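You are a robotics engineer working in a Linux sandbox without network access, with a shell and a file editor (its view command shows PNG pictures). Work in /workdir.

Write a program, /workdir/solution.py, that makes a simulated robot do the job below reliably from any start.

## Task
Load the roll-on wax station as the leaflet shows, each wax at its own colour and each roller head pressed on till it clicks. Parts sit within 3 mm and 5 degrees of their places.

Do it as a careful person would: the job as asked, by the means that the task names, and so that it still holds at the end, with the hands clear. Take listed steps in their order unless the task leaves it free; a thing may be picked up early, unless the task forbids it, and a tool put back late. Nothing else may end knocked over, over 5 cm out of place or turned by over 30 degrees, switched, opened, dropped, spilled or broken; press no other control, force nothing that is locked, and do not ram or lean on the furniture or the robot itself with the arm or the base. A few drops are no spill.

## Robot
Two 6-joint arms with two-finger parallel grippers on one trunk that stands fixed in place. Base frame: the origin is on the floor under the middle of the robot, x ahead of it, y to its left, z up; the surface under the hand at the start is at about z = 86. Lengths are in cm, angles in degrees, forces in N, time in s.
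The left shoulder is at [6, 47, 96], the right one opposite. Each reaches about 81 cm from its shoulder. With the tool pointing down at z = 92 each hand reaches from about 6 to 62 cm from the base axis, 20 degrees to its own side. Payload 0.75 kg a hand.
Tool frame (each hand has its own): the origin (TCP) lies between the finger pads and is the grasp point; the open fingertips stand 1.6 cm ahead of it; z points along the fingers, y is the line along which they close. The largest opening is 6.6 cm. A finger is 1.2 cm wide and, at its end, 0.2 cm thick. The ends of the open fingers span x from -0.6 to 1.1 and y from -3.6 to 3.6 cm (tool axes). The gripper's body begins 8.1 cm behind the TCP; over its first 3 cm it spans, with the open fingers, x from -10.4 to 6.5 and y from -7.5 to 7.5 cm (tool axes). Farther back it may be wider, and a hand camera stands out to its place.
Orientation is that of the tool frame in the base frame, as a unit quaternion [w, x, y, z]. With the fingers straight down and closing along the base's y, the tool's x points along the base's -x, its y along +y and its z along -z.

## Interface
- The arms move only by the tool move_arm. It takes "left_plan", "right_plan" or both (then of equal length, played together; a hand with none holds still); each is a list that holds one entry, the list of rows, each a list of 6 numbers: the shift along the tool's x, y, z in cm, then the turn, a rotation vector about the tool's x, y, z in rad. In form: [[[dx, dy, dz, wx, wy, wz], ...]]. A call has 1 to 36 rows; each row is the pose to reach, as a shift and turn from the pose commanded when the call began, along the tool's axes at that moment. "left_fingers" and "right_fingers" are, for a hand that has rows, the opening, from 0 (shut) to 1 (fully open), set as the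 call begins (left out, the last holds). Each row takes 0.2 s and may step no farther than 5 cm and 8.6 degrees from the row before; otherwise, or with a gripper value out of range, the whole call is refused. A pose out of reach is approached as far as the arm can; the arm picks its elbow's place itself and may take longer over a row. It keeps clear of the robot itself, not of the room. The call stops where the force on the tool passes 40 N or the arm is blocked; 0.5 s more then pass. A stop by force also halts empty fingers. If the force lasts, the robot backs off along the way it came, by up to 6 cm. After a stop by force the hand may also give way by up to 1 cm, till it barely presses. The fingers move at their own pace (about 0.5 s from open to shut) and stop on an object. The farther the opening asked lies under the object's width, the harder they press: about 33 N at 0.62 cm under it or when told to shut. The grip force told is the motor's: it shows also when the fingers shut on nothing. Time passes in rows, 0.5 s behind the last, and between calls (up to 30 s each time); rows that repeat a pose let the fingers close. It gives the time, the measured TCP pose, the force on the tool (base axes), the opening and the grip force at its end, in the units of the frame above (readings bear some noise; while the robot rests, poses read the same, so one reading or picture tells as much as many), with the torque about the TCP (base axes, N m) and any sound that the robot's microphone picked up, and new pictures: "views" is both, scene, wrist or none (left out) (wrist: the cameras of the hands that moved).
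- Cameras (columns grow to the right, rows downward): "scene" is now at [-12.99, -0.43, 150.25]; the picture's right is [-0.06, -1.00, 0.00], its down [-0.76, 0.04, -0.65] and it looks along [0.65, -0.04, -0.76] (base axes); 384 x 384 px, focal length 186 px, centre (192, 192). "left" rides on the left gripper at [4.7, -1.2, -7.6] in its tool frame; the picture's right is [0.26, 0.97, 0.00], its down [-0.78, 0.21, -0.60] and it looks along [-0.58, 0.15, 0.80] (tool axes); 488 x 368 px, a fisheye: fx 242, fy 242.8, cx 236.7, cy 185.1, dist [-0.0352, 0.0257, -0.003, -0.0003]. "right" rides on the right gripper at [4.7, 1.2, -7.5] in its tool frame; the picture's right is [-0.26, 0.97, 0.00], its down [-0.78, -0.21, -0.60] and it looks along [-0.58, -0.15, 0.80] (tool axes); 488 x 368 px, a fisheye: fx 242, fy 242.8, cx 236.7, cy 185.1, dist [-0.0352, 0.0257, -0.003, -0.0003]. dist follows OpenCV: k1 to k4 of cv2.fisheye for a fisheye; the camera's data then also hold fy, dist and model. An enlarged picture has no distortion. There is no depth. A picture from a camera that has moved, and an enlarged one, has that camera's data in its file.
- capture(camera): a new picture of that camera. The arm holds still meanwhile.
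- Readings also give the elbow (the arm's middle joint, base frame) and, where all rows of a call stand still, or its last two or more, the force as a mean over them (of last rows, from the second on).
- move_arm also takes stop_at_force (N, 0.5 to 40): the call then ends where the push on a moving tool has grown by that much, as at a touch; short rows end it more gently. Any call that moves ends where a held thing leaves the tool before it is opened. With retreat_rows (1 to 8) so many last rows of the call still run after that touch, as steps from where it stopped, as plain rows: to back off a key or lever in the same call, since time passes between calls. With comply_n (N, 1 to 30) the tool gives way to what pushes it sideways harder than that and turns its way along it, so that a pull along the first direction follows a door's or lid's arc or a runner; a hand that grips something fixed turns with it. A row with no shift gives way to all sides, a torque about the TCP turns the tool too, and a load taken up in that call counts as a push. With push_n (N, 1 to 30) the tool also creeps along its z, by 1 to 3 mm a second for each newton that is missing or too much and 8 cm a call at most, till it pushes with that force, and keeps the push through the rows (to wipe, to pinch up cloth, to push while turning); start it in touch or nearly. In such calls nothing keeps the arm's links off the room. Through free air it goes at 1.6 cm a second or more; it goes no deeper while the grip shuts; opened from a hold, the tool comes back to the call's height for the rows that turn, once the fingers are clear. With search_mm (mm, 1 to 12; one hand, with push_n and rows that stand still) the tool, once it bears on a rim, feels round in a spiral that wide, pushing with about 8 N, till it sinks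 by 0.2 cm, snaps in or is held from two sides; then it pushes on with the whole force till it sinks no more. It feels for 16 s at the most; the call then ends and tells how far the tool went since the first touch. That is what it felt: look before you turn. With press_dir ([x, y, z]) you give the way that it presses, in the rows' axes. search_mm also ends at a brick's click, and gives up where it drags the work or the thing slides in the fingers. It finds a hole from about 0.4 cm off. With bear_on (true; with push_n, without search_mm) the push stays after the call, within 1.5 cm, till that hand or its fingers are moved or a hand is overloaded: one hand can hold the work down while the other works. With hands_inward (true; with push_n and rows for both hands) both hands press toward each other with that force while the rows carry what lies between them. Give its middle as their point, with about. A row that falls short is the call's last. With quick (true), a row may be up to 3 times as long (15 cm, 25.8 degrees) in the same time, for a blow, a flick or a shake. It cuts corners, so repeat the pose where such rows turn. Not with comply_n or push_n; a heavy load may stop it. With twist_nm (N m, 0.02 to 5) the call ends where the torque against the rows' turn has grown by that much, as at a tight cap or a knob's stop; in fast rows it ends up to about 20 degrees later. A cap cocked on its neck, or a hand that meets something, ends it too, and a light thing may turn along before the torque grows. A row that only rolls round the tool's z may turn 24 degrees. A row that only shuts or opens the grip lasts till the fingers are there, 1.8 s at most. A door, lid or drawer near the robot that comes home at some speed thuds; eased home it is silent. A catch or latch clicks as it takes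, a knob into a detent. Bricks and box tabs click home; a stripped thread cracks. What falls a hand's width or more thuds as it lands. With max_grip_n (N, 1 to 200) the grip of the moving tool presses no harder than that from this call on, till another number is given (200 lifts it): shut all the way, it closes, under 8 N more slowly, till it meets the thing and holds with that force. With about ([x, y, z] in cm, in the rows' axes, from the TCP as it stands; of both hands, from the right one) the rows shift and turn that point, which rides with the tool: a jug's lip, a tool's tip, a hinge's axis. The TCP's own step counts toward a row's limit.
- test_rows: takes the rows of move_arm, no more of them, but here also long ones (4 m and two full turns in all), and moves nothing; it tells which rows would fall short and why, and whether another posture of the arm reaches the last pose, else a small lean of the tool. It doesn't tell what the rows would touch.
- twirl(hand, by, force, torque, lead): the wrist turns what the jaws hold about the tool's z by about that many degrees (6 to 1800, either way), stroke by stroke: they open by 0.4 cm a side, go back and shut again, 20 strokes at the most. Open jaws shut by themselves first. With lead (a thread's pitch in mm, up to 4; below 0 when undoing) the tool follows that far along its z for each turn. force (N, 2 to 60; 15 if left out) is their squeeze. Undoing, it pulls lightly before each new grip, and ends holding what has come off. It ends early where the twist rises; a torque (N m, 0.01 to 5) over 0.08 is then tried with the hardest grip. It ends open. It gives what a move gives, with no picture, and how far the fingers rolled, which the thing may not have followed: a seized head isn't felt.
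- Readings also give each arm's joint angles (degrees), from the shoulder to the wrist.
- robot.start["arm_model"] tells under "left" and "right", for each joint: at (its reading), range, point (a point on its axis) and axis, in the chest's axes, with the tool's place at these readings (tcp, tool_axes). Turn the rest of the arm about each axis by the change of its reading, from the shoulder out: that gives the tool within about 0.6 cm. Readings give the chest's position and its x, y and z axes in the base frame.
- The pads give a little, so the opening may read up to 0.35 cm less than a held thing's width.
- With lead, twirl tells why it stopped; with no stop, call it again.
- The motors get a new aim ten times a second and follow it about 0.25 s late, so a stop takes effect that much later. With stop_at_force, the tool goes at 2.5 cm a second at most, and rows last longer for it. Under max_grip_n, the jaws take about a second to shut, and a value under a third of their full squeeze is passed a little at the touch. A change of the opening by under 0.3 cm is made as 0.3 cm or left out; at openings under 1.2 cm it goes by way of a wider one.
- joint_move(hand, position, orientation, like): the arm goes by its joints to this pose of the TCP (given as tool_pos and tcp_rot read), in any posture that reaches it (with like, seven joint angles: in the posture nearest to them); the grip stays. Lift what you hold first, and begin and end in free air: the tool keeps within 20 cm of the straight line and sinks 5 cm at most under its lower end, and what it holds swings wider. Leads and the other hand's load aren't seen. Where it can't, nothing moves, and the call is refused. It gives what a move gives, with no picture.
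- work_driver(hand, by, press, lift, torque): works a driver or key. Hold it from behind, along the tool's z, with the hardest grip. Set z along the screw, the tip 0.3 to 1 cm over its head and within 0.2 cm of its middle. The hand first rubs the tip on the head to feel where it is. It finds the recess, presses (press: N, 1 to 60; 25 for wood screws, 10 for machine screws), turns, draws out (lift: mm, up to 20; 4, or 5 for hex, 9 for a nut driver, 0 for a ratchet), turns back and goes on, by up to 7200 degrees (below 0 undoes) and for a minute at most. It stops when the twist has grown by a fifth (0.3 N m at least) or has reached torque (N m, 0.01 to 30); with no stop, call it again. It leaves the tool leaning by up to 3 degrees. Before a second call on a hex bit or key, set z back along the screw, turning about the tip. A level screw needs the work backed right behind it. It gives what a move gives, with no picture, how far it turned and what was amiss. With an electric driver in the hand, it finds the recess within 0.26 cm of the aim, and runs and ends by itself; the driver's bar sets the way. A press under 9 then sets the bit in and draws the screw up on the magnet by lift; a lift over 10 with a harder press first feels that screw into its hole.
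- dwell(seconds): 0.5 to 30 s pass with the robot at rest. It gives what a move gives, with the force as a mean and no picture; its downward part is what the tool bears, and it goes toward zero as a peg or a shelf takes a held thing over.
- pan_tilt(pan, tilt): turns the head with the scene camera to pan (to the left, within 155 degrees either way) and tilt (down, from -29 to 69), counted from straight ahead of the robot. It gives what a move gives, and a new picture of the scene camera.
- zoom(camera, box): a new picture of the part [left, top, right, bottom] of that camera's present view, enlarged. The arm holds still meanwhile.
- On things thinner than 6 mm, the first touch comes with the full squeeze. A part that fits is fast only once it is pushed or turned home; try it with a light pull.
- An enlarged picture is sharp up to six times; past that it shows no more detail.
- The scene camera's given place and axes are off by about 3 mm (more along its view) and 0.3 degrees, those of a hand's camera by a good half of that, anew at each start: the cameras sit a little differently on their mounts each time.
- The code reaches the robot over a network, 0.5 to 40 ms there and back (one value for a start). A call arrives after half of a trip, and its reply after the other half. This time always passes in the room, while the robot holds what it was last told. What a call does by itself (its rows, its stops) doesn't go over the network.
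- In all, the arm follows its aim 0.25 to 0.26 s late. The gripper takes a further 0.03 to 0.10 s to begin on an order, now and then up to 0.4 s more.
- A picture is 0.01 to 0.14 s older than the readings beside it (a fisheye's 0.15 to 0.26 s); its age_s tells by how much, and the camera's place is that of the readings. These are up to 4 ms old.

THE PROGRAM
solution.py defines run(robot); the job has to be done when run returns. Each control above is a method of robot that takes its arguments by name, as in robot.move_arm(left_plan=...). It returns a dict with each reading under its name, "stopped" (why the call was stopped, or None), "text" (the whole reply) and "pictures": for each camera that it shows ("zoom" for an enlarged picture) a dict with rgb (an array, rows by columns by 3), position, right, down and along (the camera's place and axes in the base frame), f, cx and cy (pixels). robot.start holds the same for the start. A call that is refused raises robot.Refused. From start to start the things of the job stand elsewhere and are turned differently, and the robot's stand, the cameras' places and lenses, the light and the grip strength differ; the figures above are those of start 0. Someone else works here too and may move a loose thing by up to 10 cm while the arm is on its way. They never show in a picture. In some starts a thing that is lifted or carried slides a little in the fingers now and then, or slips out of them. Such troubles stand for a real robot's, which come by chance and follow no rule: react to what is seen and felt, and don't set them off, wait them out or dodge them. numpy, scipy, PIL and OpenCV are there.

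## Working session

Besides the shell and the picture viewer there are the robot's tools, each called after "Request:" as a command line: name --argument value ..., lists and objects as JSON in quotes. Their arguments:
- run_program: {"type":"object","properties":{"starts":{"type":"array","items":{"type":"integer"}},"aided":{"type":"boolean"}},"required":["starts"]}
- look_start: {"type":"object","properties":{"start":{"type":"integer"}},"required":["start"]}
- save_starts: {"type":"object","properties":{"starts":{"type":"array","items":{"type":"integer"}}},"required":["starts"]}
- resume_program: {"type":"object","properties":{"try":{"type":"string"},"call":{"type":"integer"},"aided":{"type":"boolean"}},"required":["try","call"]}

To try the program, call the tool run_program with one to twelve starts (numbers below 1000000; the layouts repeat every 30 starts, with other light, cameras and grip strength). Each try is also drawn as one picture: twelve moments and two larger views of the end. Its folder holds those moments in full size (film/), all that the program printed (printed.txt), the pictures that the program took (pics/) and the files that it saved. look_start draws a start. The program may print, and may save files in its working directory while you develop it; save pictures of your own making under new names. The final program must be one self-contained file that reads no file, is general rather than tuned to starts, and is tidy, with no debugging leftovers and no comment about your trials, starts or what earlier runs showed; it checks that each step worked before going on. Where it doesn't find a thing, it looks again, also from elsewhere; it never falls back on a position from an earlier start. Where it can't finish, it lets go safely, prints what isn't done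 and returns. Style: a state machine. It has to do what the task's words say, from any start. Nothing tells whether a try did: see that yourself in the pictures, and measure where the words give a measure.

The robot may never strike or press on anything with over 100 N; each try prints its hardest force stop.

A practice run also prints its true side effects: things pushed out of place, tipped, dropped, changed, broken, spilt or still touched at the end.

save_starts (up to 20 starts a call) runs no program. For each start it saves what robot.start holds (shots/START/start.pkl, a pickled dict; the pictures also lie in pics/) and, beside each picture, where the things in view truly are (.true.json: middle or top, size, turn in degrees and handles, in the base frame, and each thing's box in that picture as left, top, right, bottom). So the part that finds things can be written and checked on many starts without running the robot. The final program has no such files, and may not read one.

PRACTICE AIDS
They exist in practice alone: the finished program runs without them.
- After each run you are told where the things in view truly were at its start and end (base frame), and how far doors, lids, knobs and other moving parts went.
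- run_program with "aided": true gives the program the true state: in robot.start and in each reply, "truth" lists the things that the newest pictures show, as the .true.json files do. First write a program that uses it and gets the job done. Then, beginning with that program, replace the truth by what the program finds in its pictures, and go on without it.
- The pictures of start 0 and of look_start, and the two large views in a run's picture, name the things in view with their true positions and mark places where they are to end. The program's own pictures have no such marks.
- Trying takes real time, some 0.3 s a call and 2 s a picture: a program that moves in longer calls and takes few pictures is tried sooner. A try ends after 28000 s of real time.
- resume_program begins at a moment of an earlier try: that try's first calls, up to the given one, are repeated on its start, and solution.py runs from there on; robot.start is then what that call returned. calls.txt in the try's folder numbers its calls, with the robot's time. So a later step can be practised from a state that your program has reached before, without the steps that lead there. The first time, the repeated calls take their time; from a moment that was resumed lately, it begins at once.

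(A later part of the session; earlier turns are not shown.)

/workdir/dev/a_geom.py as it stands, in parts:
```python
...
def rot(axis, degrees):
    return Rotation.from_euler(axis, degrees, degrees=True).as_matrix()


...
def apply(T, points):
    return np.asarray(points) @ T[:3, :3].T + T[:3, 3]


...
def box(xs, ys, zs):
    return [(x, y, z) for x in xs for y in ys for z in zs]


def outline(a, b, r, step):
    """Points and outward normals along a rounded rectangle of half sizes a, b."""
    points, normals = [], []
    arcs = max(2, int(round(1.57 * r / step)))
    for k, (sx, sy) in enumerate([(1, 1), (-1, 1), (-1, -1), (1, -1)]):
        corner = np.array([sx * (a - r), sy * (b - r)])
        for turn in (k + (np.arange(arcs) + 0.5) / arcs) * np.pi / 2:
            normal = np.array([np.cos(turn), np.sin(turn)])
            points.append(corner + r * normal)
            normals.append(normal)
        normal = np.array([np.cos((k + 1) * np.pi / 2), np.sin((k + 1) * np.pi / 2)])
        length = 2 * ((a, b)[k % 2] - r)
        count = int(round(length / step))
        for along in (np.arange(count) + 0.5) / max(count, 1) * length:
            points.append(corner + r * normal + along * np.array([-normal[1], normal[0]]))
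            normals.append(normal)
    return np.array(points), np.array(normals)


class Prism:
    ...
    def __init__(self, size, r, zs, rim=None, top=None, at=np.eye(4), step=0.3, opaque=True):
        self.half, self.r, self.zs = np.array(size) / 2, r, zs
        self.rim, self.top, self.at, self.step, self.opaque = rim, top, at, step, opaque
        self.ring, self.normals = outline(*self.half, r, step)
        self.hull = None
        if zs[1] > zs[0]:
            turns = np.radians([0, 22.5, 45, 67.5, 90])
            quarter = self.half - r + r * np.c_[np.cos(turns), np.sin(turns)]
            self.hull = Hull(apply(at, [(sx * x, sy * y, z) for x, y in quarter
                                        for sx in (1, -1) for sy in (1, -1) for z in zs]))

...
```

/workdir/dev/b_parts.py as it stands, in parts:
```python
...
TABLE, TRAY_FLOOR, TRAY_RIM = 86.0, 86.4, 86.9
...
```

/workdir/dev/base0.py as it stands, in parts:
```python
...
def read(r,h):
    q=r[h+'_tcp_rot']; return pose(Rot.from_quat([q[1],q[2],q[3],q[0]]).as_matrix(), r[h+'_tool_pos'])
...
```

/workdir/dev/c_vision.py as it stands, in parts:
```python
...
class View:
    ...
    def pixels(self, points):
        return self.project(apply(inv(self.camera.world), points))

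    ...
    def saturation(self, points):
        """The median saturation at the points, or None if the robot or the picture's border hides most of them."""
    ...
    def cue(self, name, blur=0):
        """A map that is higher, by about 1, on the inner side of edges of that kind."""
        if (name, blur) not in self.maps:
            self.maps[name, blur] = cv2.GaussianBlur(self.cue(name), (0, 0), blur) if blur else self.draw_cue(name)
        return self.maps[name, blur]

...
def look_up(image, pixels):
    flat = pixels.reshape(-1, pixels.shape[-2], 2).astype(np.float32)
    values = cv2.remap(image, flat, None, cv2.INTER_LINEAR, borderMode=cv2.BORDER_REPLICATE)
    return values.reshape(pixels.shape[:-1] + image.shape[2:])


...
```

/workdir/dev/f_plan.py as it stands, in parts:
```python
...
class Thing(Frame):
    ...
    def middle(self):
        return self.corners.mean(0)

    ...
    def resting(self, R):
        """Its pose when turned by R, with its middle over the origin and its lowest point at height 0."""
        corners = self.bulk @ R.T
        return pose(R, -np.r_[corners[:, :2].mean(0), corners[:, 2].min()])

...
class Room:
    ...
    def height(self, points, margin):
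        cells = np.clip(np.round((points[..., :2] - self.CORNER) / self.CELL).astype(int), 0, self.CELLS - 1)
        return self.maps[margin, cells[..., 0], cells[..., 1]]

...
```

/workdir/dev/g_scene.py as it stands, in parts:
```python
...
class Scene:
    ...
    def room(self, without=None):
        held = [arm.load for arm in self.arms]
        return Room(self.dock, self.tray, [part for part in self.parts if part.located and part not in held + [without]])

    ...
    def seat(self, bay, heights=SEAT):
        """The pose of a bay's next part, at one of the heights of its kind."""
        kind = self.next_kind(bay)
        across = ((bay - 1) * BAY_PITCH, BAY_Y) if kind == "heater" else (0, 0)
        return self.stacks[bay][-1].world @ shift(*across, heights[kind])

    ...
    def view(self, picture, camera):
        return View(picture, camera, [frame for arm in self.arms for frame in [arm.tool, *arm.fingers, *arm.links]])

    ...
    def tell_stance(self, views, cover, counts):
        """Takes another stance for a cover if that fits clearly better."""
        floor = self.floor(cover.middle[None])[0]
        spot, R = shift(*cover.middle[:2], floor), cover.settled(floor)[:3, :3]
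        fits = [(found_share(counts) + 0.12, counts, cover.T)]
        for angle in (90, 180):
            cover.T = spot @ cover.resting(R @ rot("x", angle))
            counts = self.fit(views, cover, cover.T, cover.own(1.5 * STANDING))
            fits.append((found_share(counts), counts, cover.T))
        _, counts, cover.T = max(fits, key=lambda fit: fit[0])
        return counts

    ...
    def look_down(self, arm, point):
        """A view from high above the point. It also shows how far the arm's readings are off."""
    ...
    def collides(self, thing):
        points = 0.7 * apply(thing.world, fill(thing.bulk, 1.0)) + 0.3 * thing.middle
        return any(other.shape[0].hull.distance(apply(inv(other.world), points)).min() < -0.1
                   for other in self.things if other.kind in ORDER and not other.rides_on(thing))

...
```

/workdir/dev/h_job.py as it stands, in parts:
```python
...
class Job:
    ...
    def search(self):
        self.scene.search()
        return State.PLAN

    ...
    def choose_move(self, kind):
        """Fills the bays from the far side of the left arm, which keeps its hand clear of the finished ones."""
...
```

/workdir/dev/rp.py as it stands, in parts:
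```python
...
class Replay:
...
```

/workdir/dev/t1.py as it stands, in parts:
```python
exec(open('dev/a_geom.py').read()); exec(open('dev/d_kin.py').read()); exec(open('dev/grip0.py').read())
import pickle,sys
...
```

Request:
run_program --starts '[155,123,160,161,162,163,164,165,166,167,168,169]'

```text
start 155: the program ran to its end; ended at 1260 s after 888 calls; force stops 0; side effects: none; picture: runs/026_start155/film.png
truly, at the start (base frame, cm): wax heater dock middle [32.9, 20.7, 87.7], turned -108.0 degrees; cartridge heater middle [38.8, -5.1, 91.3], turned -91.0 degrees; honey wax refill middle [31.8, -24.6, 92.0], turned -91.0 degrees; dust cover middle [25.9, -34.2, 87.7], turned -91.0 degrees; cartridge heater middle [38.5, -14.9, 91.3], turned -91.0 degrees; rose wax refill middle [32.6, -3.2, 92.0], turned 76.0 degrees; dust cover middle [32.1, -34.4, 87.7], turned -91.0 degrees; cartridge heater middle [38.3, -24.7, 91.3], turned -91.0 degrees; azulene wax refill middle [32.0, -14.8, 92.0], turned -91.0 degrees; dust cover middle [38.3, -34.5, 87.7], turned -91.0 degrees; yellow roller head middle [26.3, -17.4, 87.5], turned 54.0 degrees; pink roller head middle [25.7, -24.4, 87.8], turned -91.0 degrees; blue roller head middle [26.7, -1.6, 87.5], turned 165.0 degrees; facial sponge middle [52.0, -40.0, 87.2]; facial sponge middle [55.0, -49.0, 87.2]; high frequency wand power switch middle [66.8, -36.0, 93.5], turned to -10.0 degrees (shut -10.0, open 10.0)
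truly, at the end (base frame, cm): wax heater dock middle [32.9, 20.7, 87.7], turned -108.0 degrees; cartridge heater middle [31.3, 12.7, 92.3], turned -108.0 degrees; honey wax refill middle [36.3, 28.0, 94.6], turned 70.0 degrees; dust cover middle [31.3, 12.7, 101.1], turned -110.0 degrees; cartridge heater middle [33.8, 20.4, 92.3], turned -108.0 degrees; rose wax refill middle [33.7, 20.4, 94.6], turned 72.0 degrees; dust cover middle [33.7, 20.4, 101.1], turned -108.0 degrees; cartridge heater middle [36.3, 28.0, 92.3], turned 71.0 degrees; azulene wax refill middle [31.3, 12.7, 94.6], turned -109.0 degrees; dust cover middle [36.4, 28.0, 101.1], turned 71.0 degrees; yellow roller head middle [36.3, 28.0, 100.8], turned -110.0 degrees; pink roller head middle [33.7, 20.4, 100.8], turned -109.0 degrees; blue roller head middle [31.3, 12.7, 100.8], turned 70.0 degrees; wax station leaflet middle [34.6, 59.8, 99.3], turned -95.0 degrees; waxing parts tray middle [32.4, -19.7, 86.4], turned -91.0 degrees; facial sponge middle [52.0, -40.0, 87.2]
truly, parts that move: high frequency wand power switch turns from -10 (shut) to 10 (open) degrees: -10 at the start, -10 to -10 on the way, -10 at the end; palettes drawer slides from 0 (shut) to 308 (open) mm: 0 at the start, 0 to 0 on the way, 0 at the end; sachets drawer slides from 0 (shut) to 308 (open) mm: 0 at the start, 0 to 0 on the way, 0 at the end; bench scale tare button slides from 0 (shut) to 2 (open) mm: -0 at the start, -0 to -0 on the way, -0 at the end; ampoules drawer slides from 0 (shut) to 308 (open) mm: 0 at the start, 0 to 0 on the way, 0 at the end
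ENTER: the left arm stopped: stopped in row 6 (left hand): the held thing left the tool; the commanded pose is now the measured one
ENTER: the left arm stopped: stopped in row 7 (left hand): the held thing left the tool; the commanded pose is now the measured one
The wax station is loaded.
real 2070 s, moves 24, troubles 2

start 123: the program ran to its end; ended at 1007 s after 698 calls; force stops 0; side effects: none; picture: runs/026_start123/film.png
truly, at the start (base frame, cm): wax heater dock middle [37.3, 30.7, 87.7], turned -96.0 degrees; cartridge heater middle [43.8, 9.3, 91.3], turned -87.0 degrees; honey wax refill middle [38.5, -8.5, 92.0], turned -90.0 degrees; dust cover middle [34.2, -22.1, 87.7], turned -73.0 degrees; cartridge heater middle [44.4, -0.5, 91.3], turned -87.0 degrees; rose wax refill middle [37.0, 4.5, 92.0], turned -5.0 degrees; dust cover middle [39.5, -20.4, 87.7], turned -87.0 degrees; cartridge heater middle [44.9, -10.3, 91.3], turned -87.0 degrees; azulene wax refill middle [37.9, -0.8, 92.0], turned -87.0 degrees; dust cover middle [45.7, -20.0, 87.7], turned -87.0 degrees; yellow roller head middle [30.9, -3.3, 87.5], turned 102.0 degrees; pink roller head middle [33.1, -13.2, 87.5], turned -143.0 degrees; blue roller head middle [31.2, 8.6, 87.8], turned -87.0 degrees; waxing parts tray middle [38.7, -5.7, 86.4], turned -87.0 degrees; practice pad middle [59.5, 10.0, 87.1], turned -90.0 degrees; practice pad middle [59.5, -11.0, 87.1], turned -90.0 degrees
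truly, at the end (base frame, cm): wax heater dock middle [37.3, 30.7, 87.7], turned -96.0 degrees; cartridge heater middle [37.4, 22.6, 92.3], turned -96.0 degrees; honey wax refill middle [39.1, 38.5, 94.6], turned 83.0 degrees; dust cover middle [39.1, 38.4, 101.1], turned 82.0 degrees; cartridge heater middle [38.3, 30.5, 92.3], turned -96.0 degrees; rose wax refill middle [38.3, 30.5, 94.6], turned -95.0 degrees; dust cover middle [38.4, 30.4, 101.2], turned -95.0 degrees; cartridge heater middle [39.1, 38.5, 92.3], turned 83.0 degrees; azulene wax refill middle [37.5, 22.5, 94.6], turned -96.0 degrees; dust cover middle [37.5, 22.5, 101.1], turned -95.0 degrees; yellow roller head middle [39.1, 38.5, 100.8], turned -98.0 degrees; pink roller head middle [38.3, 30.5, 100.8], turned 85.0 degrees; blue roller head middle [37.5, 22.5, 100.8], turned -96.0 degrees; wax station leaflet middle [37.5, 68.8, 99.3], turned -87.0 degrees
truly, parts that move: palettes drawer slides from 0 (shut) to 308 (open) mm: 0 at the start, 0 to 0 on the way, 0 at the end; sachets drawer slides from 0 (shut) to 308 (open) mm: 0 at the start, 0 to 0 on the way, 0 at the end; bench scale tare button slides from 0 (shut) to 2 (open) mm: -0 at the start, -0 to -0 on the way, -0 at the end; lash cases drawer slides from 0 (shut) to 308 (open) mm: 0 at the start, 0 to 0 on the way, 0 at the end
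The wax station is loaded.
real 1740 s, moves 19, troubles 0

start 160: the program ran to its end; ended at 1026 s after 765 calls; force stops 0; side effects: none; picture: runs/026_start160/film.png
truly, at the start (base frame, cm): wax heater dock middle [45.9, 31.9, 87.7], turned -92.0 degrees; cartridge heater middle [48.9, 9.5, 91.3], turned -86.0 degrees; honey wax refill middle [43.0, -8.7, 92.0], turned 21.0 degrees; dust cover middle [38.7, -20.6, 87.7], turned -86.0 degrees; cartridge heater middle [49.5, -0.2, 91.3], turned -86.0 degrees; rose wax refill middle [42.4, 6.2, 92.0], turned 46.0 degrees; dust cover middle [44.7, -22.7, 87.7], turned 3.0 degrees; cartridge heater middle [50.2, -10.0, 91.3], turned -86.0 degrees; azulene wax refill middle [43.0, -0.7, 92.0], turned -86.0 degrees; dust cover middle [44.3, -16.4, 87.7], turned -51.0 degrees; yellow roller head middle [36.9, -1.1, 87.8], turned -86.0 degrees; pink roller head middle [37.6, -10.9, 87.8], turned -86.0 degrees; blue roller head middle [36.3, 8.7, 87.8], turned -86.0 degrees; waxing parts tray middle [43.9, -5.5, 86.4], turned -86.0 degrees; practice pad middle [64.5, 10.0, 87.1], turned -90.0 degrees; open clay mask tub middle [63.0, 32.0, 87.5], turned -90.0 degrees
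truly, at the end (base frame, cm): wax heater dock middle [45.9, 31.9, 87.7], turned -92.0 degrees; cartridge heater middle [46.7, 23.9, 92.3], turned -92.0 degrees; honey wax refill middle [47.1, 40.0, 94.6], turned 88.0 degrees; dust cover middle [46.9, 31.8, 101.1], turned 88.0 degrees; cartridge heater middle [46.9, 31.9, 92.3], turned -92.0 degrees; rose wax refill middle [46.8, 31.9, 94.6], turned 88.0 degrees; dust cover middle [47.1, 39.9, 101.1], turned 88.0 degrees; cartridge heater middle [47.1, 39.9, 92.3], turned 88.0 degrees; azulene wax refill middle [46.8, 23.8, 94.6], turned -91.0 degrees; dust cover middle [46.8, 23.8, 101.1], turned 89.0 degrees; yellow roller head middle [47.1, 40.0, 100.8], turned 88.0 degrees; pink roller head middle [46.8, 31.9, 100.8], turned -92.0 degrees; blue roller head middle [46.8, 23.8, 100.8], turned -92.0 degrees
truly, parts that move: palettes drawer slides from 0 (shut) to 308 (open) mm: 0 at the start, 0 to 0 on the way, 0 at the end; bench scale tare button slides from 0 (shut) to 2 (open) mm: -0 at the start, -0 to -0 on the way, -0 at the end; sachets drawer slides from 0 (shut) to 308 (open) mm: 0 at the start, 0 to 0 on the way, 0 at the end; lash cases drawer slides from 0 (shut) to 308 (open) mm: 0 at the start, 0 to 0 on the way, 0 at the end
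The wax station is loaded.
real 1781 s, moves 20, troubles 0

start 161: the program ran to its end; ended at 1031 s after 750 calls; force stops 0; side effects: none; picture: runs/026_start161/film.png
truly, at the start (base frame, cm): wax heater dock middle [36.0, 21.4, 87.7], turned 69.0 degrees; cartridge heater middle [39.9, -1.4, 91.3], turned -91.0 degrees; honey wax refill middle [26.7, -16.3, 92.0], turned -39.0 degrees; dust cover middle [27.1, -30.6, 87.7], turned -91.0 degrees; cartridge heater middle [39.7, -11.2, 91.3], turned -91.0 degrees; rose wax refill middle [33.4, -1.3, 92.0], turned -91.0 degrees; dust cover middle [33.3, -30.7, 87.7], turned -91.0 degrees; cartridge heater middle [38.3, -23.1, 91.3], turned 89.0 degrees; azulene wax refill middle [33.2, -11.1, 92.0], turned -91.0 degrees; dust cover middle [39.5, -30.8, 87.7], turned -91.0 degrees; yellow roller head middle [28.2, -8.8, 87.5], turned 149.0 degrees; pink roller head middle [28.0, -24.6, 87.5], turned 4.0 degrees; blue roller head middle [27.3, -1.2, 87.8], turned -91.0 degrees; waxing parts tray middle [33.6, -16.0, 86.4], turned -91.0 degrees; practice pad middle [54.5, 0.0, 87.1], turned -90.0 degrees; practice pad middle [54.5, -21.0, 87.1], turned -90.0 degrees
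truly, at the end (base frame, cm): wax heater dock middle [36.0, 21.4, 87.7], turned 69.0 degrees; cartridge heater middle [32.3, 14.2, 92.3], turned -111.0 degrees; honey wax refill middle [32.3, 14.1, 94.6], turned -111.0 degrees; dust cover middle [32.3, 14.1, 101.1], turned -111.0 degrees; cartridge heater middle [35.0, 21.7, 92.3], turned -111.0 degrees; rose wax refill middle [35.0, 21.7, 94.6], turned -111.0 degrees; dust cover middle [35.0, 21.7, 101.2], turned -111.0 degrees; cartridge heater middle [37.9, 29.2, 92.3], turned -111.0 degrees; azulene wax refill middle [37.9, 29.3, 94.6], turned 68.0 degrees; dust cover middle [37.9, 29.2, 101.1], turned 69.0 degrees; yellow roller head middle [32.3, 14.1, 100.8], turned 69.0 degrees; pink roller head middle [35.0, 21.7, 100.8], turned 69.0 degrees; blue roller head middle [37.9, 29.3, 100.8], turned 68.0 degrees; wax station leaflet middle [38.0, 59.4, 99.3], turned -90.0 degrees; waxing parts tray middle [33.6, -16.0, 86.4], turned -91.0 degrees; facial sponge middle [52.0, -40.0, 87.2]
truly, parts that move: palettes drawer slides from 0 (shut) to 308 (open) mm: 0 at the start, 0 to 0 on the way, 0 at the end; sachets drawer slides from 0 (shut) to 308 (open) mm: 0 at the start, 0 to 0 on the way, 0 at the end; bench scale tare button slides from 0 (shut) to 2 (open) mm: -0 at the start, -0 to -0 on the way, -0 at the end; lash cases drawer slides from 0 (shut) to 308 (open) mm: 0 at the start, 0 to 0 on the way, 0 at the end
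The wax station is loaded.
real 1767 s, moves 20, troubles 0

start 162: the program ran to its end; ended at 873 s after 653 calls; force stops 0; side effects: none; picture: runs/026_start162/film.png
truly, at the start (base frame, cm): wax heater dock middle [37.2, 31.4, 87.7], turned 111.0 degrees; cartridge heater middle [44.9, 8.9, 91.3], turned -92.0 degrees; honey wax refill middle [36.0, -13.5, 92.0], turned 124.0 degrees; dust cover middle [31.5, -20.0, 87.7], turned -92.0 degrees; cartridge heater middle [44.5, -0.9, 91.3], turned -92.0 degrees; rose wax refill middle [38.4, 9.1, 92.0], turned -92.0 degrees; dust cover middle [37.7, -20.2, 87.7], turned -92.0 degrees; cartridge heater middle [44.1, -10.7, 91.3], turned -92.0 degrees; azulene wax refill middle [38.0, -0.6, 92.0], turned -92.0 degrees; dust cover middle [43.9, -20.5, 87.7], turned -92.0 degrees; yellow roller head middle [31.2, -2.2, 87.5], turned 179.0 degrees; pink roller head middle [30.1, -10.4, 87.5], turned 93.0 degrees; blue roller head middle [32.3, 9.4, 87.8], turned -92.0 degrees; waxing parts tray middle [38.3, -5.6, 86.4], turned -92.0 degrees; practice pad middle [59.5, 10.0, 87.1], turned -90.0 degrees; practice pad middle [59.5, -11.0, 87.1], turned -90.0 degrees
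truly, at the end (base frame, cm): wax heater dock middle [37.2, 31.4, 87.7], turned 111.0 degrees; cartridge heater middle [39.2, 23.6, 92.3], turned -69.0 degrees; honey wax refill middle [39.2, 23.5, 94.6], turned 111.0 degrees; dust cover middle [39.2, 23.5, 101.1], turned -69.0 degrees; cartridge heater middle [36.3, 31.0, 92.3], turned -69.0 degrees; rose wax refill middle [36.3, 31.0, 94.6], turned -68.0 degrees; dust cover middle [36.3, 30.9, 101.1], turned -69.0 degrees; cartridge heater middle [33.3, 38.5, 92.3], turned 111.0 degrees; azulene wax refill middle [33.3, 38.4, 94.6], turned 112.0 degrees; dust cover middle [33.4, 38.4, 101.1], turned -68.0 degrees; yellow roller head middle [39.2, 23.5, 100.8], turned 111.0 degrees; pink roller head middle [36.3, 31.0, 100.8], turned 111.0 degrees; blue roller head middle [33.3, 38.4, 100.8], turned -68.0 degrees; wax station leaflet middle [39.5, 69.7, 99.3], turned -91.0 degrees
truly, parts that move: palettes drawer slides from 0 (shut) to 308 (open) mm: 0 at the start, 0 to 0 on the way, 0 at the end; bench scale tare button slides from 0 (shut) to 2 (open) mm: -0 at the start, -0 to -0 on the way, -0 at the end; sachets drawer slides from 0 (shut) to 308 (open) mm: 0 at the start, 0 to 0 on the way, 0 at the end; lash cases drawer slides from 0 (shut) to 308 (open) mm: 0 at the start, 0 to 0 on the way, 0 at the end
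The wax station is loaded.
real 1583 s, moves 18, troubles 0

start 163: the program ran to its end; ended at 1037 s after 752 calls; force stops 0; side effects: none; picture: runs/026_start163/film.png
truly, at the start (base frame, cm): wax heater dock middle [43.5, 28.2, 87.7], turned -93.0 degrees; cartridge heater middle [43.6, 7.6, 91.3], turned -87.0 degrees; honey wax refill middle [38.0, -13.7, 92.0], turned -102.0 degrees; dust cover middle [31.1, -23.5, 87.7], turned -85.0 degrees; cartridge heater middle [42.0, -1.1, 91.3], turned -10.0 degrees; rose wax refill middle [37.1, 7.3, 92.0], turned -87.0 degrees; dust cover middle [39.0, -22.1, 87.7], turned -87.0 degrees; cartridge heater middle [44.8, -9.1, 91.3], turned 51.0 degrees; azulene wax refill middle [32.0, 2.4, 92.0], turned 105.0 degrees; dust cover middle [45.2, -21.8, 87.7], turned -87.0 degrees; yellow roller head middle [33.5, -6.1, 87.5], turned 77.0 degrees; pink roller head middle [31.9, -12.6, 87.8], turned -87.0 degrees; blue roller head middle [30.0, 9.7, 87.5], turned -85.0 degrees; waxing parts tray middle [38.3, -7.4, 86.4], turned -87.0 degrees; practice pad middle [59.5, 10.0, 87.1], turned -90.0 degrees; open clay mask tub middle [58.0, 32.0, 87.5], turned -90.0 degrees
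truly, at the end (base frame, cm): wax heater dock middle [43.5, 28.2, 87.7], turned -93.0 degrees; cartridge heater middle [44.1, 20.1, 92.3], turned -93.0 degrees; honey wax refill middle [44.9, 36.2, 94.6], turned 85.0 degrees; dust cover middle [44.9, 36.3, 101.1], turned 86.0 degrees; cartridge heater middle [44.6, 28.1, 92.3], turned -93.0 degrees; rose wax refill middle [44.6, 28.1, 94.6], turned -93.0 degrees; dust cover middle [44.6, 28.0, 101.1], turned -94.0 degrees; cartridge heater middle [44.9, 36.2, 92.3], turned -94.0 degrees; azulene wax refill middle [44.1, 20.2, 94.6], turned 87.0 degrees; dust cover middle [44.1, 20.2, 101.1], turned -92.0 degrees; yellow roller head middle [44.9, 36.2, 100.8], turned -94.0 degrees; pink roller head middle [44.6, 28.1, 100.8], turned -93.0 degrees; blue roller head middle [44.1, 20.2, 100.8], turned 87.0 degrees; wax station leaflet middle [37.7, 70.5, 99.3], turned -88.0 degrees
truly, parts that move: palettes drawer slides from 0 (shut) to 308 (open) mm: 0 at the start, 0 to 0 on the way, 0 at the end; bench scale tare button slides from 0 (shut) to 2 (open) mm: -0 at the start, -0 to -0 on the way, -0 at the end; sachets drawer slides from 0 (shut) to 308 (open) mm: 0 at the start, 0 to 0 on the way, 0 at the end; ampoules drawer slides from 0 (shut) to 308 (open) mm: 0 at the start, 0 to 0 on the way, 0 at the end
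PICK: something has been moved
The wax station is loaded.
real 1751 s, moves 20, troubles 1

start 164: the program ran to its end; ended at 991 s after 694 calls; force stops 0; side effects: none; picture: runs/026_start164/film.png
truly, at the start (base frame, cm): wax heater dock middle [35.1, 35.1, 87.7], turned 108.0 degrees; cartridge heater middle [39.4, 11.0, 91.3], turned 43.0 degrees; honey wax refill middle [32.4, -10.4, 92.0], turned -106.0 degrees; dust cover middle [25.9, -18.2, 87.7], turned -3.0 degrees; cartridge heater middle [38.7, 2.1, 91.3], turned -91.0 degrees; rose wax refill middle [32.4, 12.0, 92.0], turned -91.0 degrees; dust cover middle [32.4, -17.4, 87.7], turned -91.0 degrees; cartridge heater middle [38.6, -7.7, 91.3], turned -91.0 degrees; azulene wax refill middle [32.6, 3.4, 92.0], turned 6.0 degrees; dust cover middle [38.5, -15.1, 87.7], turned 148.0 degrees; yellow roller head middle [26.1, 2.3, 87.8], turned -91.0 degrees; pink roller head middle [31.2, -2.5, 87.5], turned 70.0 degrees; blue roller head middle [26.7, 13.9, 87.5], turned 46.0 degrees; waxing parts tray middle [32.6, -2.7, 86.4], turned -91.0 degrees; practice pad middle [54.5, 15.0, 87.1], turned -90.0 degrees; open clay mask tub middle [53.0, 37.0, 87.5], turned -90.0 degrees
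truly, at the end (base frame, cm): wax heater dock middle [35.1, 35.1, 87.7], turned 108.0 degrees; cartridge heater middle [36.6, 27.1, 92.3], turned 108.0 degrees; honey wax refill middle [36.6, 27.0, 94.6], turned -72.0 degrees; dust cover middle [31.6, 42.4, 101.1], turned -72.0 degrees; cartridge heater middle [34.2, 34.7, 92.3], turned 108.0 degrees; rose wax refill middle [34.2, 34.7, 94.6], turned -72.0 degrees; dust cover middle [34.2, 34.7, 101.1], turned 109.0 degrees; cartridge heater middle [31.7, 42.4, 92.3], turned 108.0 degrees; azulene wax refill middle [31.6, 42.4, 94.6], turned 108.0 degrees; dust cover middle [36.6, 27.0, 101.1], turned -71.0 degrees; yellow roller head middle [36.6, 27.0, 100.8], turned -71.0 degrees; pink roller head middle [34.2, 34.7, 100.8], turned 109.0 degrees; blue roller head middle [31.6, 42.4, 100.8], turned 108.0 degrees; open clay mask tub middle [53.0, 37.0, 87.5], turned -90.0 degrees; wax station leaflet middle [35.1, 73.2, 99.3], turned -88.0 degrees; facial sponge middle [52.0, -25.0, 87.2]
truly, parts that move: palettes drawer slides from 0 (shut) to 308 (open) mm: 0 at the start, 0 to 0 on the way, 0 at the end; bench scale tare button slides from 0 (shut) to 2 (open) mm: -0 at the start, -0 to -0 on the way, -0 at the end; sachets drawer slides from 0 (shut) to 308 (open) mm: 0 at the start, 0 to 0 on the way, 0 at the end; lash cases drawer slides from 0 (shut) to 308 (open) mm: 0 at the start, 0 to 0 on the way, 0 at the end; ampoules drawer slides from 0 (shut) to 308 (open) mm: 0 at the start, 0 to 0 on the way, 0 at the end
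The wax station is loaded.
real 1767 s, moves 19, troubles 0

start 165: the program ran to its end; ended at 1132 s after 796 calls; force stops 0; side effects: none; picture: runs/026_start165/film.png
truly, at the start (base frame, cm): wax heater dock middle [38.5, 26.4, 87.7], turned -92.0 degrees; cartridge heater middle [42.8, -0.8, 91.3], turned 83.0 degrees; honey wax refill middle [33.1, -18.0, 92.0], turned -94.0 degrees; dust cover middle [26.7, -27.3, 87.7], turned -94.0 degrees; cartridge heater middle [39.8, -11.0, 91.3], turned 178.0 degrees; rose wax refill middle [34.6, 1.6, 92.0], turned -94.0 degrees; dust cover middle [32.9, -27.8, 87.7], turned -94.0 degrees; cartridge heater middle [38.9, -20.4, 91.3], turned 71.0 degrees; azulene wax refill middle [33.9, -8.2, 92.0], turned -94.0 degrees; dust cover middle [39.1, -28.2, 87.7], turned -94.0 degrees; yellow roller head middle [27.8, -7.7, 87.8], turned -94.0 degrees; pink roller head middle [28.5, -14.0, 87.5], turned -128.0 degrees; blue roller head middle [27.9, -2.5, 87.5], turned -18.0 degrees; waxing parts tray middle [34.0, -13.1, 86.4], turned -94.0 degrees; practice pad middle [54.5, 5.0, 87.1], turned -90.0 degrees; practice pad middle [54.5, -16.0, 87.1], turned -90.0 degrees
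truly, at the end (base frame, cm): wax heater dock middle [38.5, 26.4, 87.7], turned -92.0 degrees; cartridge heater middle [39.3, 18.4, 92.3], turned 88.0 degrees; honey wax refill middle [39.8, 34.4, 94.6], turned 88.0 degrees; dust cover middle [39.3, 18.2, 101.1], turned -91.0 degrees; cartridge heater middle [39.5, 26.4, 92.3], turned -92.0 degrees; rose wax refill middle [39.6, 26.3, 94.6], turned -92.0 degrees; dust cover middle [39.6, 26.4, 101.2], turned -92.0 degrees; cartridge heater middle [39.8, 34.4, 92.3], turned 88.0 degrees; azulene wax refill middle [39.3, 18.3, 94.6], turned -92.0 degrees; dust cover middle [39.8, 34.5, 101.2], turned 88.0 degrees; yellow roller head middle [39.8, 34.4, 100.8], turned 88.0 degrees; pink roller head middle [39.6, 26.3, 100.8], turned -91.0 degrees; blue roller head middle [39.3, 18.3, 100.8], turned 89.0 degrees; wax station leaflet middle [32.8, 66.4, 99.3], turned -88.0 degrees; facial sponge middle [52.0, -35.0, 87.2]; waxing parts tray middle [34.0, -13.1, 86.4], turned -94.0 degrees
truly, parts that move: palettes drawer slides from 0 (shut) to 308 (open) mm: 0 at the start, 0 to 0 on the way, 0 at the end; bench scale tare button slides from 0 (shut) to 2 (open) mm: -0 at the start, -0 to -0 on the way, -0 at the end; sachets drawer slides from 0 (shut) to 308 (open) mm: 0 at the start, 0 to 0 on the way, 0 at the end; ampoules drawer slides from 0 (shut) to 308 (open) mm: 0 at the start, 0 to 0 on the way, 0 at the end
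PICK: something has been moved
The wax station is loaded.
real 1895 s, moves 21, troubles 1

start 166: the program ran to its end; ended at 824 s after 575 calls; force stops 0; side effects: none; picture: runs/026_start166/film.png
truly, at the start (base frame, cm): wax heater dock middle [33.2, 35.1, 87.7], turned -89.0 degrees; cartridge heater middle [41.1, 11.6, 91.3], turned -92.0 degrees; honey wax refill middle [32.7, -8.4, 92.0], turned 116.0 degrees; dust cover middle [28.0, -17.4, 87.7], turned -92.0 degrees; cartridge heater middle [40.8, 1.8, 91.3], turned -92.0 degrees; rose wax refill middle [34.6, 11.8, 92.0], turned -92.0 degrees; dust cover middle [34.2, -17.6, 87.7], turned -92.0 degrees; cartridge heater middle [41.6, -6.5, 91.3], turned -72.0 degrees; azulene wax refill middle [35.1, 6.0, 92.0], turned -8.0 degrees; dust cover middle [40.4, -21.2, 87.7], turned 13.0 degrees; yellow roller head middle [28.2, 2.2, 87.8], turned -92.0 degrees; pink roller head middle [27.9, -7.6, 87.8], turned -92.0 degrees; blue roller head middle [28.5, 12.0, 87.8], turned -92.0 degrees; waxing parts tray middle [34.6, -2.9, 86.4], turned -92.0 degrees; open clay mask tub middle [53.0, 37.0, 87.5], turned -90.0 degrees; practice pad middle [54.5, 15.0, 87.1], turned -90.0 degrees
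truly, at the end (base frame, cm): wax heater dock middle [33.2, 35.1, 87.7], turned -89.0 degrees; cartridge heater middle [34.3, 27.1, 92.3], turned -89.0 degrees; honey wax refill middle [34.2, 43.1, 94.6], turned -90.0 degrees; dust cover middle [34.3, 27.0, 101.1], turned 91.0 degrees; cartridge heater middle [34.2, 35.1, 92.3], turned -89.0 degrees; rose wax refill middle [34.2, 35.0, 94.6], turned -89.0 degrees; dust cover middle [34.3, 35.0, 101.1], turned -89.0 degrees; cartridge heater middle [34.1, 43.1, 92.3], turned 90.0 degrees; azulene wax refill middle [34.3, 27.0, 94.6], turned -89.0 degrees; dust cover middle [34.2, 43.1, 101.2], turned -91.0 degrees; yellow roller head middle [34.2, 43.1, 100.8], turned 89.0 degrees; pink roller head middle [34.2, 35.0, 100.8], turned -89.0 degrees; blue roller head middle [34.3, 27.0, 100.8], turned -89.0 degrees; open clay mask tub middle [53.0, 37.0, 87.5], turned -90.0 degrees; facial sponge middle [52.0, -25.0, 87.2]; facial sponge middle [55.0, -34.0, 87.2]
truly, parts that move: palettes drawer slides from 0 (shut) to 308 (open) mm: 0 at the start, 0 to 0 on the way, 0 at the end; bench scale tare button slides from 0 (shut) to 2 (open) mm: -0 at the start, -0 to -0 on the way, -0 at the end; sachets drawer slides from 0 (shut) to 308 (open) mm: 0 at the start, 0 to 0 on the way, 0 at the end; ampoules drawer slides from 0 (shut) to 308 (open) mm: 0 at the start, 0 to 0 on the way, 0 at the end; lash cases drawer slides from 0 (shut) to 308 (open) mm: 0 at the start, 0 to 0 on the way, 0 at the end
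PICK: something has been moved
The wax station is loaded.
real 1518 s, moves 16, troubles 1

start 167: the program ran to its end; ended at 1237 s after 871 calls; force stops 0; side effects: none; picture: runs/026_start167/film.png
truly, at the start (base frame, cm): wax heater dock middle [39.1, 17.0, 87.7], turned 83.0 degrees; cartridge heater middle [41.1, -4.2, 91.3], turned -89.0 degrees; honey wax refill middle [35.0, -24.0, 92.0], turned -89.0 degrees; dust cover middle [29.5, -33.9, 87.7], turned -89.0 degrees; cartridge heater middle [41.3, -14.0, 91.3], turned -89.0 degrees; rose wax refill middle [27.4, -13.1, 92.0], turned -88.0 degrees; dust cover middle [35.6, -33.8, 87.7], turned -89.0 degrees; cartridge heater middle [41.5, -23.8, 91.3], turned -89.0 degrees; azulene wax refill middle [35.0, -10.7, 92.0], turned 137.0 degrees; dust cover middle [41.8, -33.6, 87.7], turned -89.0 degrees; yellow roller head middle [34.3, -17.2, 87.5], turned 15.0 degrees; pink roller head middle [28.9, -24.1, 87.8], turned -89.0 degrees; blue roller head middle [30.8, -3.6, 87.5], turned -89.0 degrees; wax station leaflet middle [35.0, 56.0, 99.3], turned -99.0 degrees; waxing parts tray middle [35.4, -19.1, 86.4], turned -89.0 degrees; practice pad middle [54.5, -21.0, 87.1], turned -90.0 degrees
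truly, at the end (base frame, cm): wax heater dock middle [39.1, 17.0, 87.7], turned 83.0 degrees; cartridge heater middle [37.2, 9.1, 92.3], turned -97.0 degrees; honey wax refill middle [37.2, 9.1, 94.6], turned -97.0 degrees; dust cover middle [39.0, 25.0, 101.2], turned 84.0 degrees; cartridge heater middle [38.1, 17.1, 92.3], turned -97.0 degrees; rose wax refill middle [38.1, 17.0, 94.6], turned -96.0 degrees; dust cover middle [38.1, 17.0, 101.1], turned -97.0 degrees; cartridge heater middle [39.0, 25.1, 92.3], turned 83.0 degrees; azulene wax refill middle [39.0, 25.0, 94.6], turned -97.0 degrees; dust cover middle [37.2, 9.1, 101.1], turned -97.0 degrees; yellow roller head middle [37.2, 9.1, 100.8], turned 83.0 degrees; pink roller head middle [38.1, 17.0, 100.8], turned -97.0 degrees; blue roller head middle [39.0, 25.0, 100.8], turned -96.0 degrees; wax station leaflet middle [35.0, 56.0, 99.3], turned -99.0 degrees; waxing parts tray middle [35.4, -19.0, 86.4], turned -89.0 degrees; facial sponge middle [52.0, -40.0, 87.2]
truly, parts that move: palettes drawer slides from 0 (shut) to 308 (open) mm: 0 at the start, 0 to 0 on the way, 0 at the end; bench scale tare button slides from 0 (shut) to 2 (open) mm: -0 at the start, -0 to -0 on the way, -0 at the end; sachets drawer slides from 0 (shut) to 308 (open) mm: 0 at the start, 0 to 0 on the way, 0 at the end; ampoules drawer slides from 0 (shut) to 308 (open) mm: 0 at the start, 0 to 0 on the way, 0 at the end
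PICK: something has been moved
The wax station is loaded.
real 2040 s, moves 23, troubles 1

start 168: the program ran to its end; ended at 1108 s after 794 calls; force stops 0; side effects: none; picture: runs/026_start168/film.png
truly, at the start (base frame, cm): wax heater dock middle [42.7, 29.9, 87.7], turned -95.0 degrees; cartridge heater middle [45.3, 3.1, 91.3], turned -91.0 degrees; honey wax refill middle [38.5, -16.3, 92.0], turned -91.0 degrees; dust cover middle [32.6, -26.0, 87.7], turned -91.0 degrees; cartridge heater middle [45.1, -6.7, 91.3], turned -91.0 degrees; rose wax refill middle [35.5, 6.7, 92.0], turned 13.0 degrees; dust cover middle [38.8, -26.2, 87.7], turned -91.0 degrees; cartridge heater middle [45.0, -16.5, 91.3], turned -91.0 degrees; azulene wax refill middle [37.5, -8.4, 92.0], turned 169.0 degrees; dust cover middle [45.0, -26.3, 87.7], turned -91.0 degrees; yellow roller head middle [32.1, -14.7, 87.5], turned -42.0 degrees; pink roller head middle [32.9, -20.5, 87.5], turned -2.0 degrees; blue roller head middle [32.2, -3.3, 87.5], turned 85.0 degrees; waxing parts tray middle [39.0, -11.5, 86.4], turned -91.0 degrees; practice pad middle [59.5, -11.0, 87.1], turned -90.0 degrees; facial sponge middle [57.0, -30.0, 87.2]
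truly, at the end (base frame, cm): wax heater dock middle [42.7, 29.9, 87.7], turned -95.0 degrees; cartridge heater middle [43.0, 21.8, 92.3], turned -95.0 degrees; honey wax refill middle [44.4, 37.8, 94.6], turned 85.0 degrees; dust cover middle [42.9, 21.8, 101.1], turned -94.0 degrees; cartridge heater middle [43.8, 29.7, 92.3], turned -95.0 degrees; rose wax refill middle [43.7, 29.7, 94.6], turned -95.0 degrees; dust cover middle [43.7, 29.7, 101.1], turned -95.0 degrees; cartridge heater middle [44.4, 37.8, 92.3], turned 85.0 degrees; azulene wax refill middle [43.0, 21.9, 94.6], turned -95.0 degrees; dust cover middle [44.4, 37.8, 101.1], turned 84.0 degrees; yellow roller head middle [44.4, 37.8, 100.8], turned -96.0 degrees; pink roller head middle [43.7, 29.7, 100.8], turned 85.0 degrees; blue roller head middle [43.0, 21.9, 100.8], turned 86.0 degrees; wax station leaflet middle [37.8, 70.7, 99.3], turned -94.0 degrees; waxing parts tray middle [39.1, -11.7, 86.4], turned -91.0 degrees
truly, parts that move: palettes drawer slides from 0 (shut) to 308 (open) mm: 0 at the start, 0 to 0 on the way, 0 at the end; bench scale tare button slides from 0 (shut) to 2 (open) mm: -0 at the start, -0 to -0 on the way, -0 at the end; sachets drawer slides from 0 (shut) to 308 (open) mm: 0 at the start, 0 to 0 on the way, 0 at the end; lash cases drawer slides from 0 (shut) to 308 (open) mm: 0 at the start, 0 to 0 on the way, 0 at the end; ampoules drawer slides from 0 (shut) to 308 (open) mm: 0 at the start, 0 to 0 on the way, 0 at the end
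The wax station is loaded.
real 1865 s, moves 22, troubles 0

start 169: the program ran to its end; ended at 855 s after 612 calls; force stops 0; side effects: none; picture: runs/026_start169/film.png
truly, at the start (base frame, cm): wax heater dock middle [32.6, 37.2, 87.7], turned 91.0 degrees; cartridge heater middle [40.7, 11.6, 91.3], turned -96.0 degrees; honey wax refill middle [31.3, -5.8, 92.0], turned -67.0 degrees; dust cover middle [26.0, -16.1, 87.7], turned -91.0 degrees; cartridge heater middle [38.7, 3.1, 91.3], turned -91.0 degrees; rose wax refill middle [32.4, 13.1, 92.0], turned -91.0 degrees; dust cover middle [32.2, -16.3, 87.7], turned -91.0 degrees; cartridge heater middle [38.4, -6.7, 91.3], turned -91.0 degrees; azulene wax refill middle [31.2, 3.2, 92.0], turned -166.0 degrees; dust cover middle [38.4, -16.5, 87.7], turned -91.0 degrees; yellow roller head middle [26.1, 3.5, 87.8], turned -91.0 degrees; pink roller head middle [25.1, -8.9, 87.5], turned -173.0 degrees; blue roller head middle [28.0, 11.2, 87.5], turned 130.0 degrees; waxing parts tray middle [32.6, -1.6, 86.4], turned -91.0 degrees; practice pad middle [54.5, 15.0, 87.1], turned -90.0 degrees; open clay mask tub middle [53.0, 37.0, 87.5], turned -90.0 degrees
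truly, at the end (base frame, cm): wax heater dock middle [32.6, 37.2, 87.7], turned 91.0 degrees; cartridge heater middle [31.7, 29.1, 92.3], turned -89.0 degrees; honey wax refill middle [31.7, 29.1, 94.6], turned -89.0 degrees; dust cover middle [31.7, 29.2, 101.1], turned 91.0 degrees; cartridge heater middle [31.6, 37.1, 92.3], turned -89.0 degrees; rose wax refill middle [31.6, 37.0, 94.6], turned -88.0 degrees; dust cover middle [31.5, 37.0, 101.1], turned -89.0 degrees; cartridge heater middle [31.4, 45.2, 92.3], turned 91.0 degrees; azulene wax refill middle [31.4, 45.1, 94.6], turned -89.0 degrees; dust cover middle [31.4, 45.2, 101.1], turned 90.0 degrees; yellow roller head middle [31.7, 29.1, 100.8], turned -89.0 degrees; pink roller head middle [31.6, 37.0, 100.8], turned 91.0 degrees; blue roller head middle [31.4, 45.1, 100.8], turned -89.0 degrees; open clay mask tub middle [53.0, 37.0, 87.5], turned -90.0 degrees; facial sponge middle [52.0, -25.0, 87.2]; facial sponge middle [55.0, -34.0, 87.2]
truly, parts that move: palettes drawer slides from 0 (shut) to 308 (open) mm: 0 at the start, 0 to 0 on the way, 0 at the end; sachets drawer slides from 0 (shut) to 308 (open) mm: 0 at the start, 0 to 0 on the way, 0 at the end; bench scale tare button slides from 0 (shut) to 2 (open) mm: -0 at the start, -0 to -0 on the way, -0 at the end; lash cases drawer slides from 0 (shut) to 308 (open) mm: 0 at the start, 0 to 0 on the way, 0 at the end
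The wax station is loaded.
real 1585 s, moves 17, troubles 0
```

```bash
cd /workdir; mkdir -p dev/old/v26; cp dev/?_*.py dev/old/v26/; ./mk.sh a_geom.py b_parts.py c_vision.py d_kin.py e_arm.py f_plan.py g_scene.py h_job.py; python3 - <<'E'
import ast,re,collections
src=open('solution.py').read(); t=ast.parse(src)
names=collections.Counter(re.findall(r'[A-Za-z_]\w*',src))
defs=set()
for n in ast.walk(t):
    if isinstance(n,(ast.FunctionDef,ast.ClassDef)): defs.add(n.name)
    if isinstance(n,ast.Name) and isinstance(n.ctx,ast.Store): defs.add(n.id)
    if isinstance(n,ast.Attribute) and isinstance(n.ctx,ast.Store): defs.add(n.attr)
    if isinstance(n,ast.alias): defs.add(n.asname or n.name)
print('used once:',[d for d in defs if names[d]==1])
loads={n.attr for n in ast.walk(t) if isinstance(n,ast.Attribute) and isinstance(n.ctx,ast.Load)}
print('attrs never read:',{n.attr for n in ast.walk(t) if isinstance(n,ast.Attribute) and isinstance(n.ctx,ast.Store)}-loads)
for f in ast.walk(t):
    if isinstance(f,ast.FunctionDef):
        st={n.id for n in ast.walk(f) if isinstance(n,ast.Name) and isinstance(n.ctx,ast.Store)}|{a.arg for a in f.args.args}
        ld={n.id for n in ast.walk(f) if isinstance(n,ast.Name) and isinstance(n.ctx,ast.Load)}
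        u=st-ld-{'_','self'}
        if u: print('unused in',f.name,u)
import builtins
top={n.id for n in ast.walk(t) if isinstance(n,ast.Name) and isinstance(n.ctx,ast.Store)}|defs|{a.arg for n in ast.walk(t) if isinstance(n,ast.arguments) for a in n.args+([n.kwarg] if n.kwarg else [])}|{h.name for h in ast.walk(t) if isinstance(h,ast.ExceptHandler)}
print('undefined:',{n.id for n in ast.walk(t) if isinstance(n,ast.Name)}-top-set(dir(builtins)))
print('lines',src.count('\n'),'longest',max(map(len,src.splitlines())),'over 125:',sum(len(l)>125 for l in src.splitlines()))
E
grep -n -i -E "open\(|pickle|imwrite|truth|debug|trial|start [0-9]|earlier|TODO|print\(" solution.py; head -12 solution.py; grep -n "cos\|def turn" solution.py | head -3
```

```text
used once: ['__len__']
attrs never read: set()
undefined: set()
lines 1859 longest 133 over 125: 5
485:    trials = np.vstack([np.zeros(6), random.normal(size=(count, 6)) * sigma])
487:        scores = sum(e.contrast(e.pixels + (J @ trials.T).transpose(2, 0, 1), reach).sum(1) for e, J in zip(edges, slopes))
489:        order = np.argsort(-scores + 0.002 * ((trials / sigma) ** 2).sum(1))[:count // 30]
490:        best, score = trials[order], scores[order[0]]
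492:        trials = np.vstack([best, best[(len(best) * random.random(len(noise)) ** 2).astype(int)] + noise])
1570:                print(f"{state.name}: {trouble}")
1854:        print("Not done: " + ", ".join(undone) if undone else "The wax station is loaded.")
from collections import namedtuple
from contextlib import suppress
from enum import Enum, auto
from itertools import product

import cv2
import numpy as np
from scipy.spatial import ConvexHull
from scipy.spatial.transform import Rotation

# ---------------------------------------------------------------- geometry (cm, degrees)

124:            normal = np.array([np.cos(turn), np.sin(turn)])
127:        normal = np.array([np.cos((k + 1) * np.pi / 2), np.sin((k + 1) * np.pi / 2)])
151:            quarter = self.half - r + r * np.c_[np.cos(turns), np.sin(turns)]
```

```bash
cd /workdir; awk 'length>124 {print FILENAME": "FNR": "$0}' dev/?_*.py
```

```text
dev/f_plan.py: 173:         ways = [(0, heights[0], 1.4, 0), (0, heights[-1], 0.9, 2), (aside, heights[-1], 0.9, 4), (-aside, heights[-1], 0.9, 4)]
dev/f_plan.py: 220:             cost[(tips[..., 2] < np.minimum(self.room.height(tips, 0), TRAY_RIM + 0.1)).any(1)] = np.inf     # would pinch it
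dev/f_plan.py: 242:             level = (floors.max(1) < TRAY_FLOOR + 0.1) & (np.ptp(floors, axis=1) < 0.1) & (footprints[..., 0].min(1) > front)
dev/g_scene.py: 71:         above, below = (view.saturation(apply(head.world, box(np.linspace(-1.8, 1.8, 9), [front], [z]))) for z in (0.8, -0.6))
dev/g_scene.py: 325:             rests += [thing.resting(rot("z", yaw) @ stance) for yaw in np.arange(0, period, np.degrees(1.3 * step / radius))]
dev/g_scene.py: 332:             if not near or thing.colour and max(look_up(views[k].cue(thing.colour) * masks[k], pixels[k]).max() for k in near) < 0.6:
dev/g_scene.py: 336:                 scores = scan([views[k] for k in near], [masks[k] for k in near], bodies, places - (x, y, TABLE), 0.6 * step)
dev/g_scene.py: 362:             if len(gaps) < 3 and all(distance > 1.5 or 25 < angle < 155 for distance, angle in gaps) and not self.collides(thing):
dev/g_scene.py: 426:                 views += [self.look_down(arm, middle + (ahead, aside * np.sign(arm.shoulder[1]), 0)) for arm in self.arms[::-1]]
dev/h_job.py: 101:             squatters = [part for part in scene.loose if part.raised and np.linalg.norm((part.middle - seat[:3, 3])[:2]) < 4]
```

```bash
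cd /workdir; python3 - <<'E'
import re
def sub(p,a,b):
    p='dev/'+p; s=open(p).read(); assert s.count(a)==1,(p,a,s.count(a)); open(p,'w').write(s.replace(a,b))
sub('f_plan.py','''        ways = [(0, heights[0], 1.4, 0), (0, heights[-1], 0.9, 2), (aside, heights[-1], 0.9, 4), (-aside, heights[-1], 0.9, 4)]
''','''        low, high = heights[0], heights[-1]
        ways = [(0, low, 1.4, 0), (0, high, 0.9, 2), (aside, high, 0.9, 4), (-aside, high, 0.9, 4)]
''')
sub('f_plan.py','''            cost[(tips[..., 2] < np.minimum(self.room.height(tips, 0), TRAY_RIM + 0.1)).any(1)] = np.inf     # would pinch it
''','''            pinches_rim = (tips[..., 2] < np.minimum(self.room.height(tips, 0), TRAY_RIM + 0.1)).any(1)
            cost[pinches_rim] = np.inf
''')
sub('f_plan.py','''            level = (floors.max(1) < TRAY_FLOOR + 0.1) & (np.ptp(floors, axis=1) < 0.1) & (footprints[..., 0].min(1) > front)
''','''            level = (floors.max(1) < TRAY_FLOOR + 0.1) & (np.ptp(floors, axis=1) < 0.1)
            level &= footprints[..., 0].min(1) > front
''')
sub('g_scene.py','''        above, below = (view.saturation(apply(head.world, box(np.linspace(-1.8, 1.8, 9), [front], [z]))) for z in (0.8, -0.6))
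''','''        above, below = (view.saturation(apply(head.world, box(np.linspace(-1.8, 1.8, 9), [front], [z])))
                        for z in (0.8, -0.6))
''')
sub('g_scene.py','''            rests += [thing.resting(rot("z", yaw) @ stance) for yaw in np.arange(0, period, np.degrees(1.3 * step / radius))]
''','''            yaws = np.arange(0, period, np.degrees(1.3 * step / radius))
            rests += [thing.resting(rot("z", yaw) @ stance) for yaw in yaws]
''')
sub('g_scene.py','''            if not near or thing.colour and max(look_up(views[k].cue(thing.colour) * masks[k], pixels[k]).max() for k in near) < 0.6:
                continue
''','''            tints = (look_up(views[k].cue(thing.colour) * masks[k], pixels[k]).max() for k in near)
            if not near or thing.colour and max(tints) < 0.6:
                continue
            shifts = places - (x, y, TABLE)
''')
sub('g_scene.py','bodies, places - (x, y, TABLE), 0.6 * step)','bodies, shifts, 0.6 * step)')
sub('g_scene.py','''            if len(gaps) < 3 and all(distance > 1.5 or 25 < angle < 155 for distance, angle in gaps) and not self.collides(thing):
''','''            fresh = len(gaps) < 3 and all(distance > 1.5 or 25 < angle < 155 for distance, angle in gaps)
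            if fresh and not self.collides(thing):
''')
sub('g_scene.py','''                views += [self.look_down(arm, middle + (ahead, aside * np.sign(arm.shoulder[1]), 0)) for arm in self.arms[::-1]]
''','''                views += [self.look_down(arm, middle + (ahead, aside * np.sign(arm.shoulder[1]), 0))
                          for arm in self.arms[::-1]]
''')
sub('h_job.py','''            squatters = [part for part in scene.loose if part.raised and np.linalg.norm((part.middle - seat[:3, 3])[:2]) < 4]
''','''            squatters = [part for part in scene.loose if part.raised and np.linalg.norm(part.middle[:2] - seat[:2, 3]) < 4]
''')
s=open('dev/c_vision.py').read(); open('dev/c_vision.py','w').write(s.replace('trials','samples'))
s=open('dev/a_geom.py').read()
s=s.replace('for turn in','for angle in').replace('np.cos(turn), np.sin(turn)','np.cos(angle), np.sin(angle)').replace('turns = np.radians','angles = np.radians').replace('np.cos(turns), np.sin(turns)','np.cos(angles), np.sin(angles)')
s='''"""Loads the roll-on wax station: the heaters, then the refills at their colours, the roller heads and the covers.

The dock, the tray and the parts are found by fitting their edges in the pictures; the same fits tell where a hand and
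its load truly are. The state machine in Job, at the end, moves one part at a time and checks each step by sight or touch.
"""
'''+s
open('dev/a_geom.py','w').write(s)
E
./mk.sh a_geom.py b_parts.py c_vision.py d_kin.py e_arm.py f_plan.py g_scene.py h_job.py; diff <(cd dev/old/v26; cat a_geom.py b_parts.py c_vision.py d_kin.py e_arm.py f_plan.py g_scene.py h_job.py) solution.py | grep -c '^>' ; awk 'length>124' solution.py | wc -l
cat > dev/y15.py <<'E'
import sys; sys.path.insert(0,'/workdir'); sys.path.insert(0,'/workdir/dev')
exec(open('/workdir/dev/rp.py').read())
r=Replay('026_start160'); j=Job(r); r.scene=j.scene; j.scene.search()
print([t.name for t in j.scene.missing]); j.choose_move('heater'); print(j.move.part.middle,j.move.arm.side,j.move.cost,j.move.goal[:3,3])
E
OMP_NUM_THREADS=1 python3 dev/y15.py; grep -m1 MOVE runs/026_start160/trace.txt; md5sum solution.py
```

```text
35
0
[]
[49.57 9.47 91.3] left 1.092261716723442 [47.31 23.91 87.42]
62 MOVE heater [49.57 9.47 91.3] left final [47.31 23.91 87.42] tilt 30 w 3.7 cost 1.1 call 17 real 403
d1860284fdc9a46c2a34e9b8231ca19b  solution.py
```

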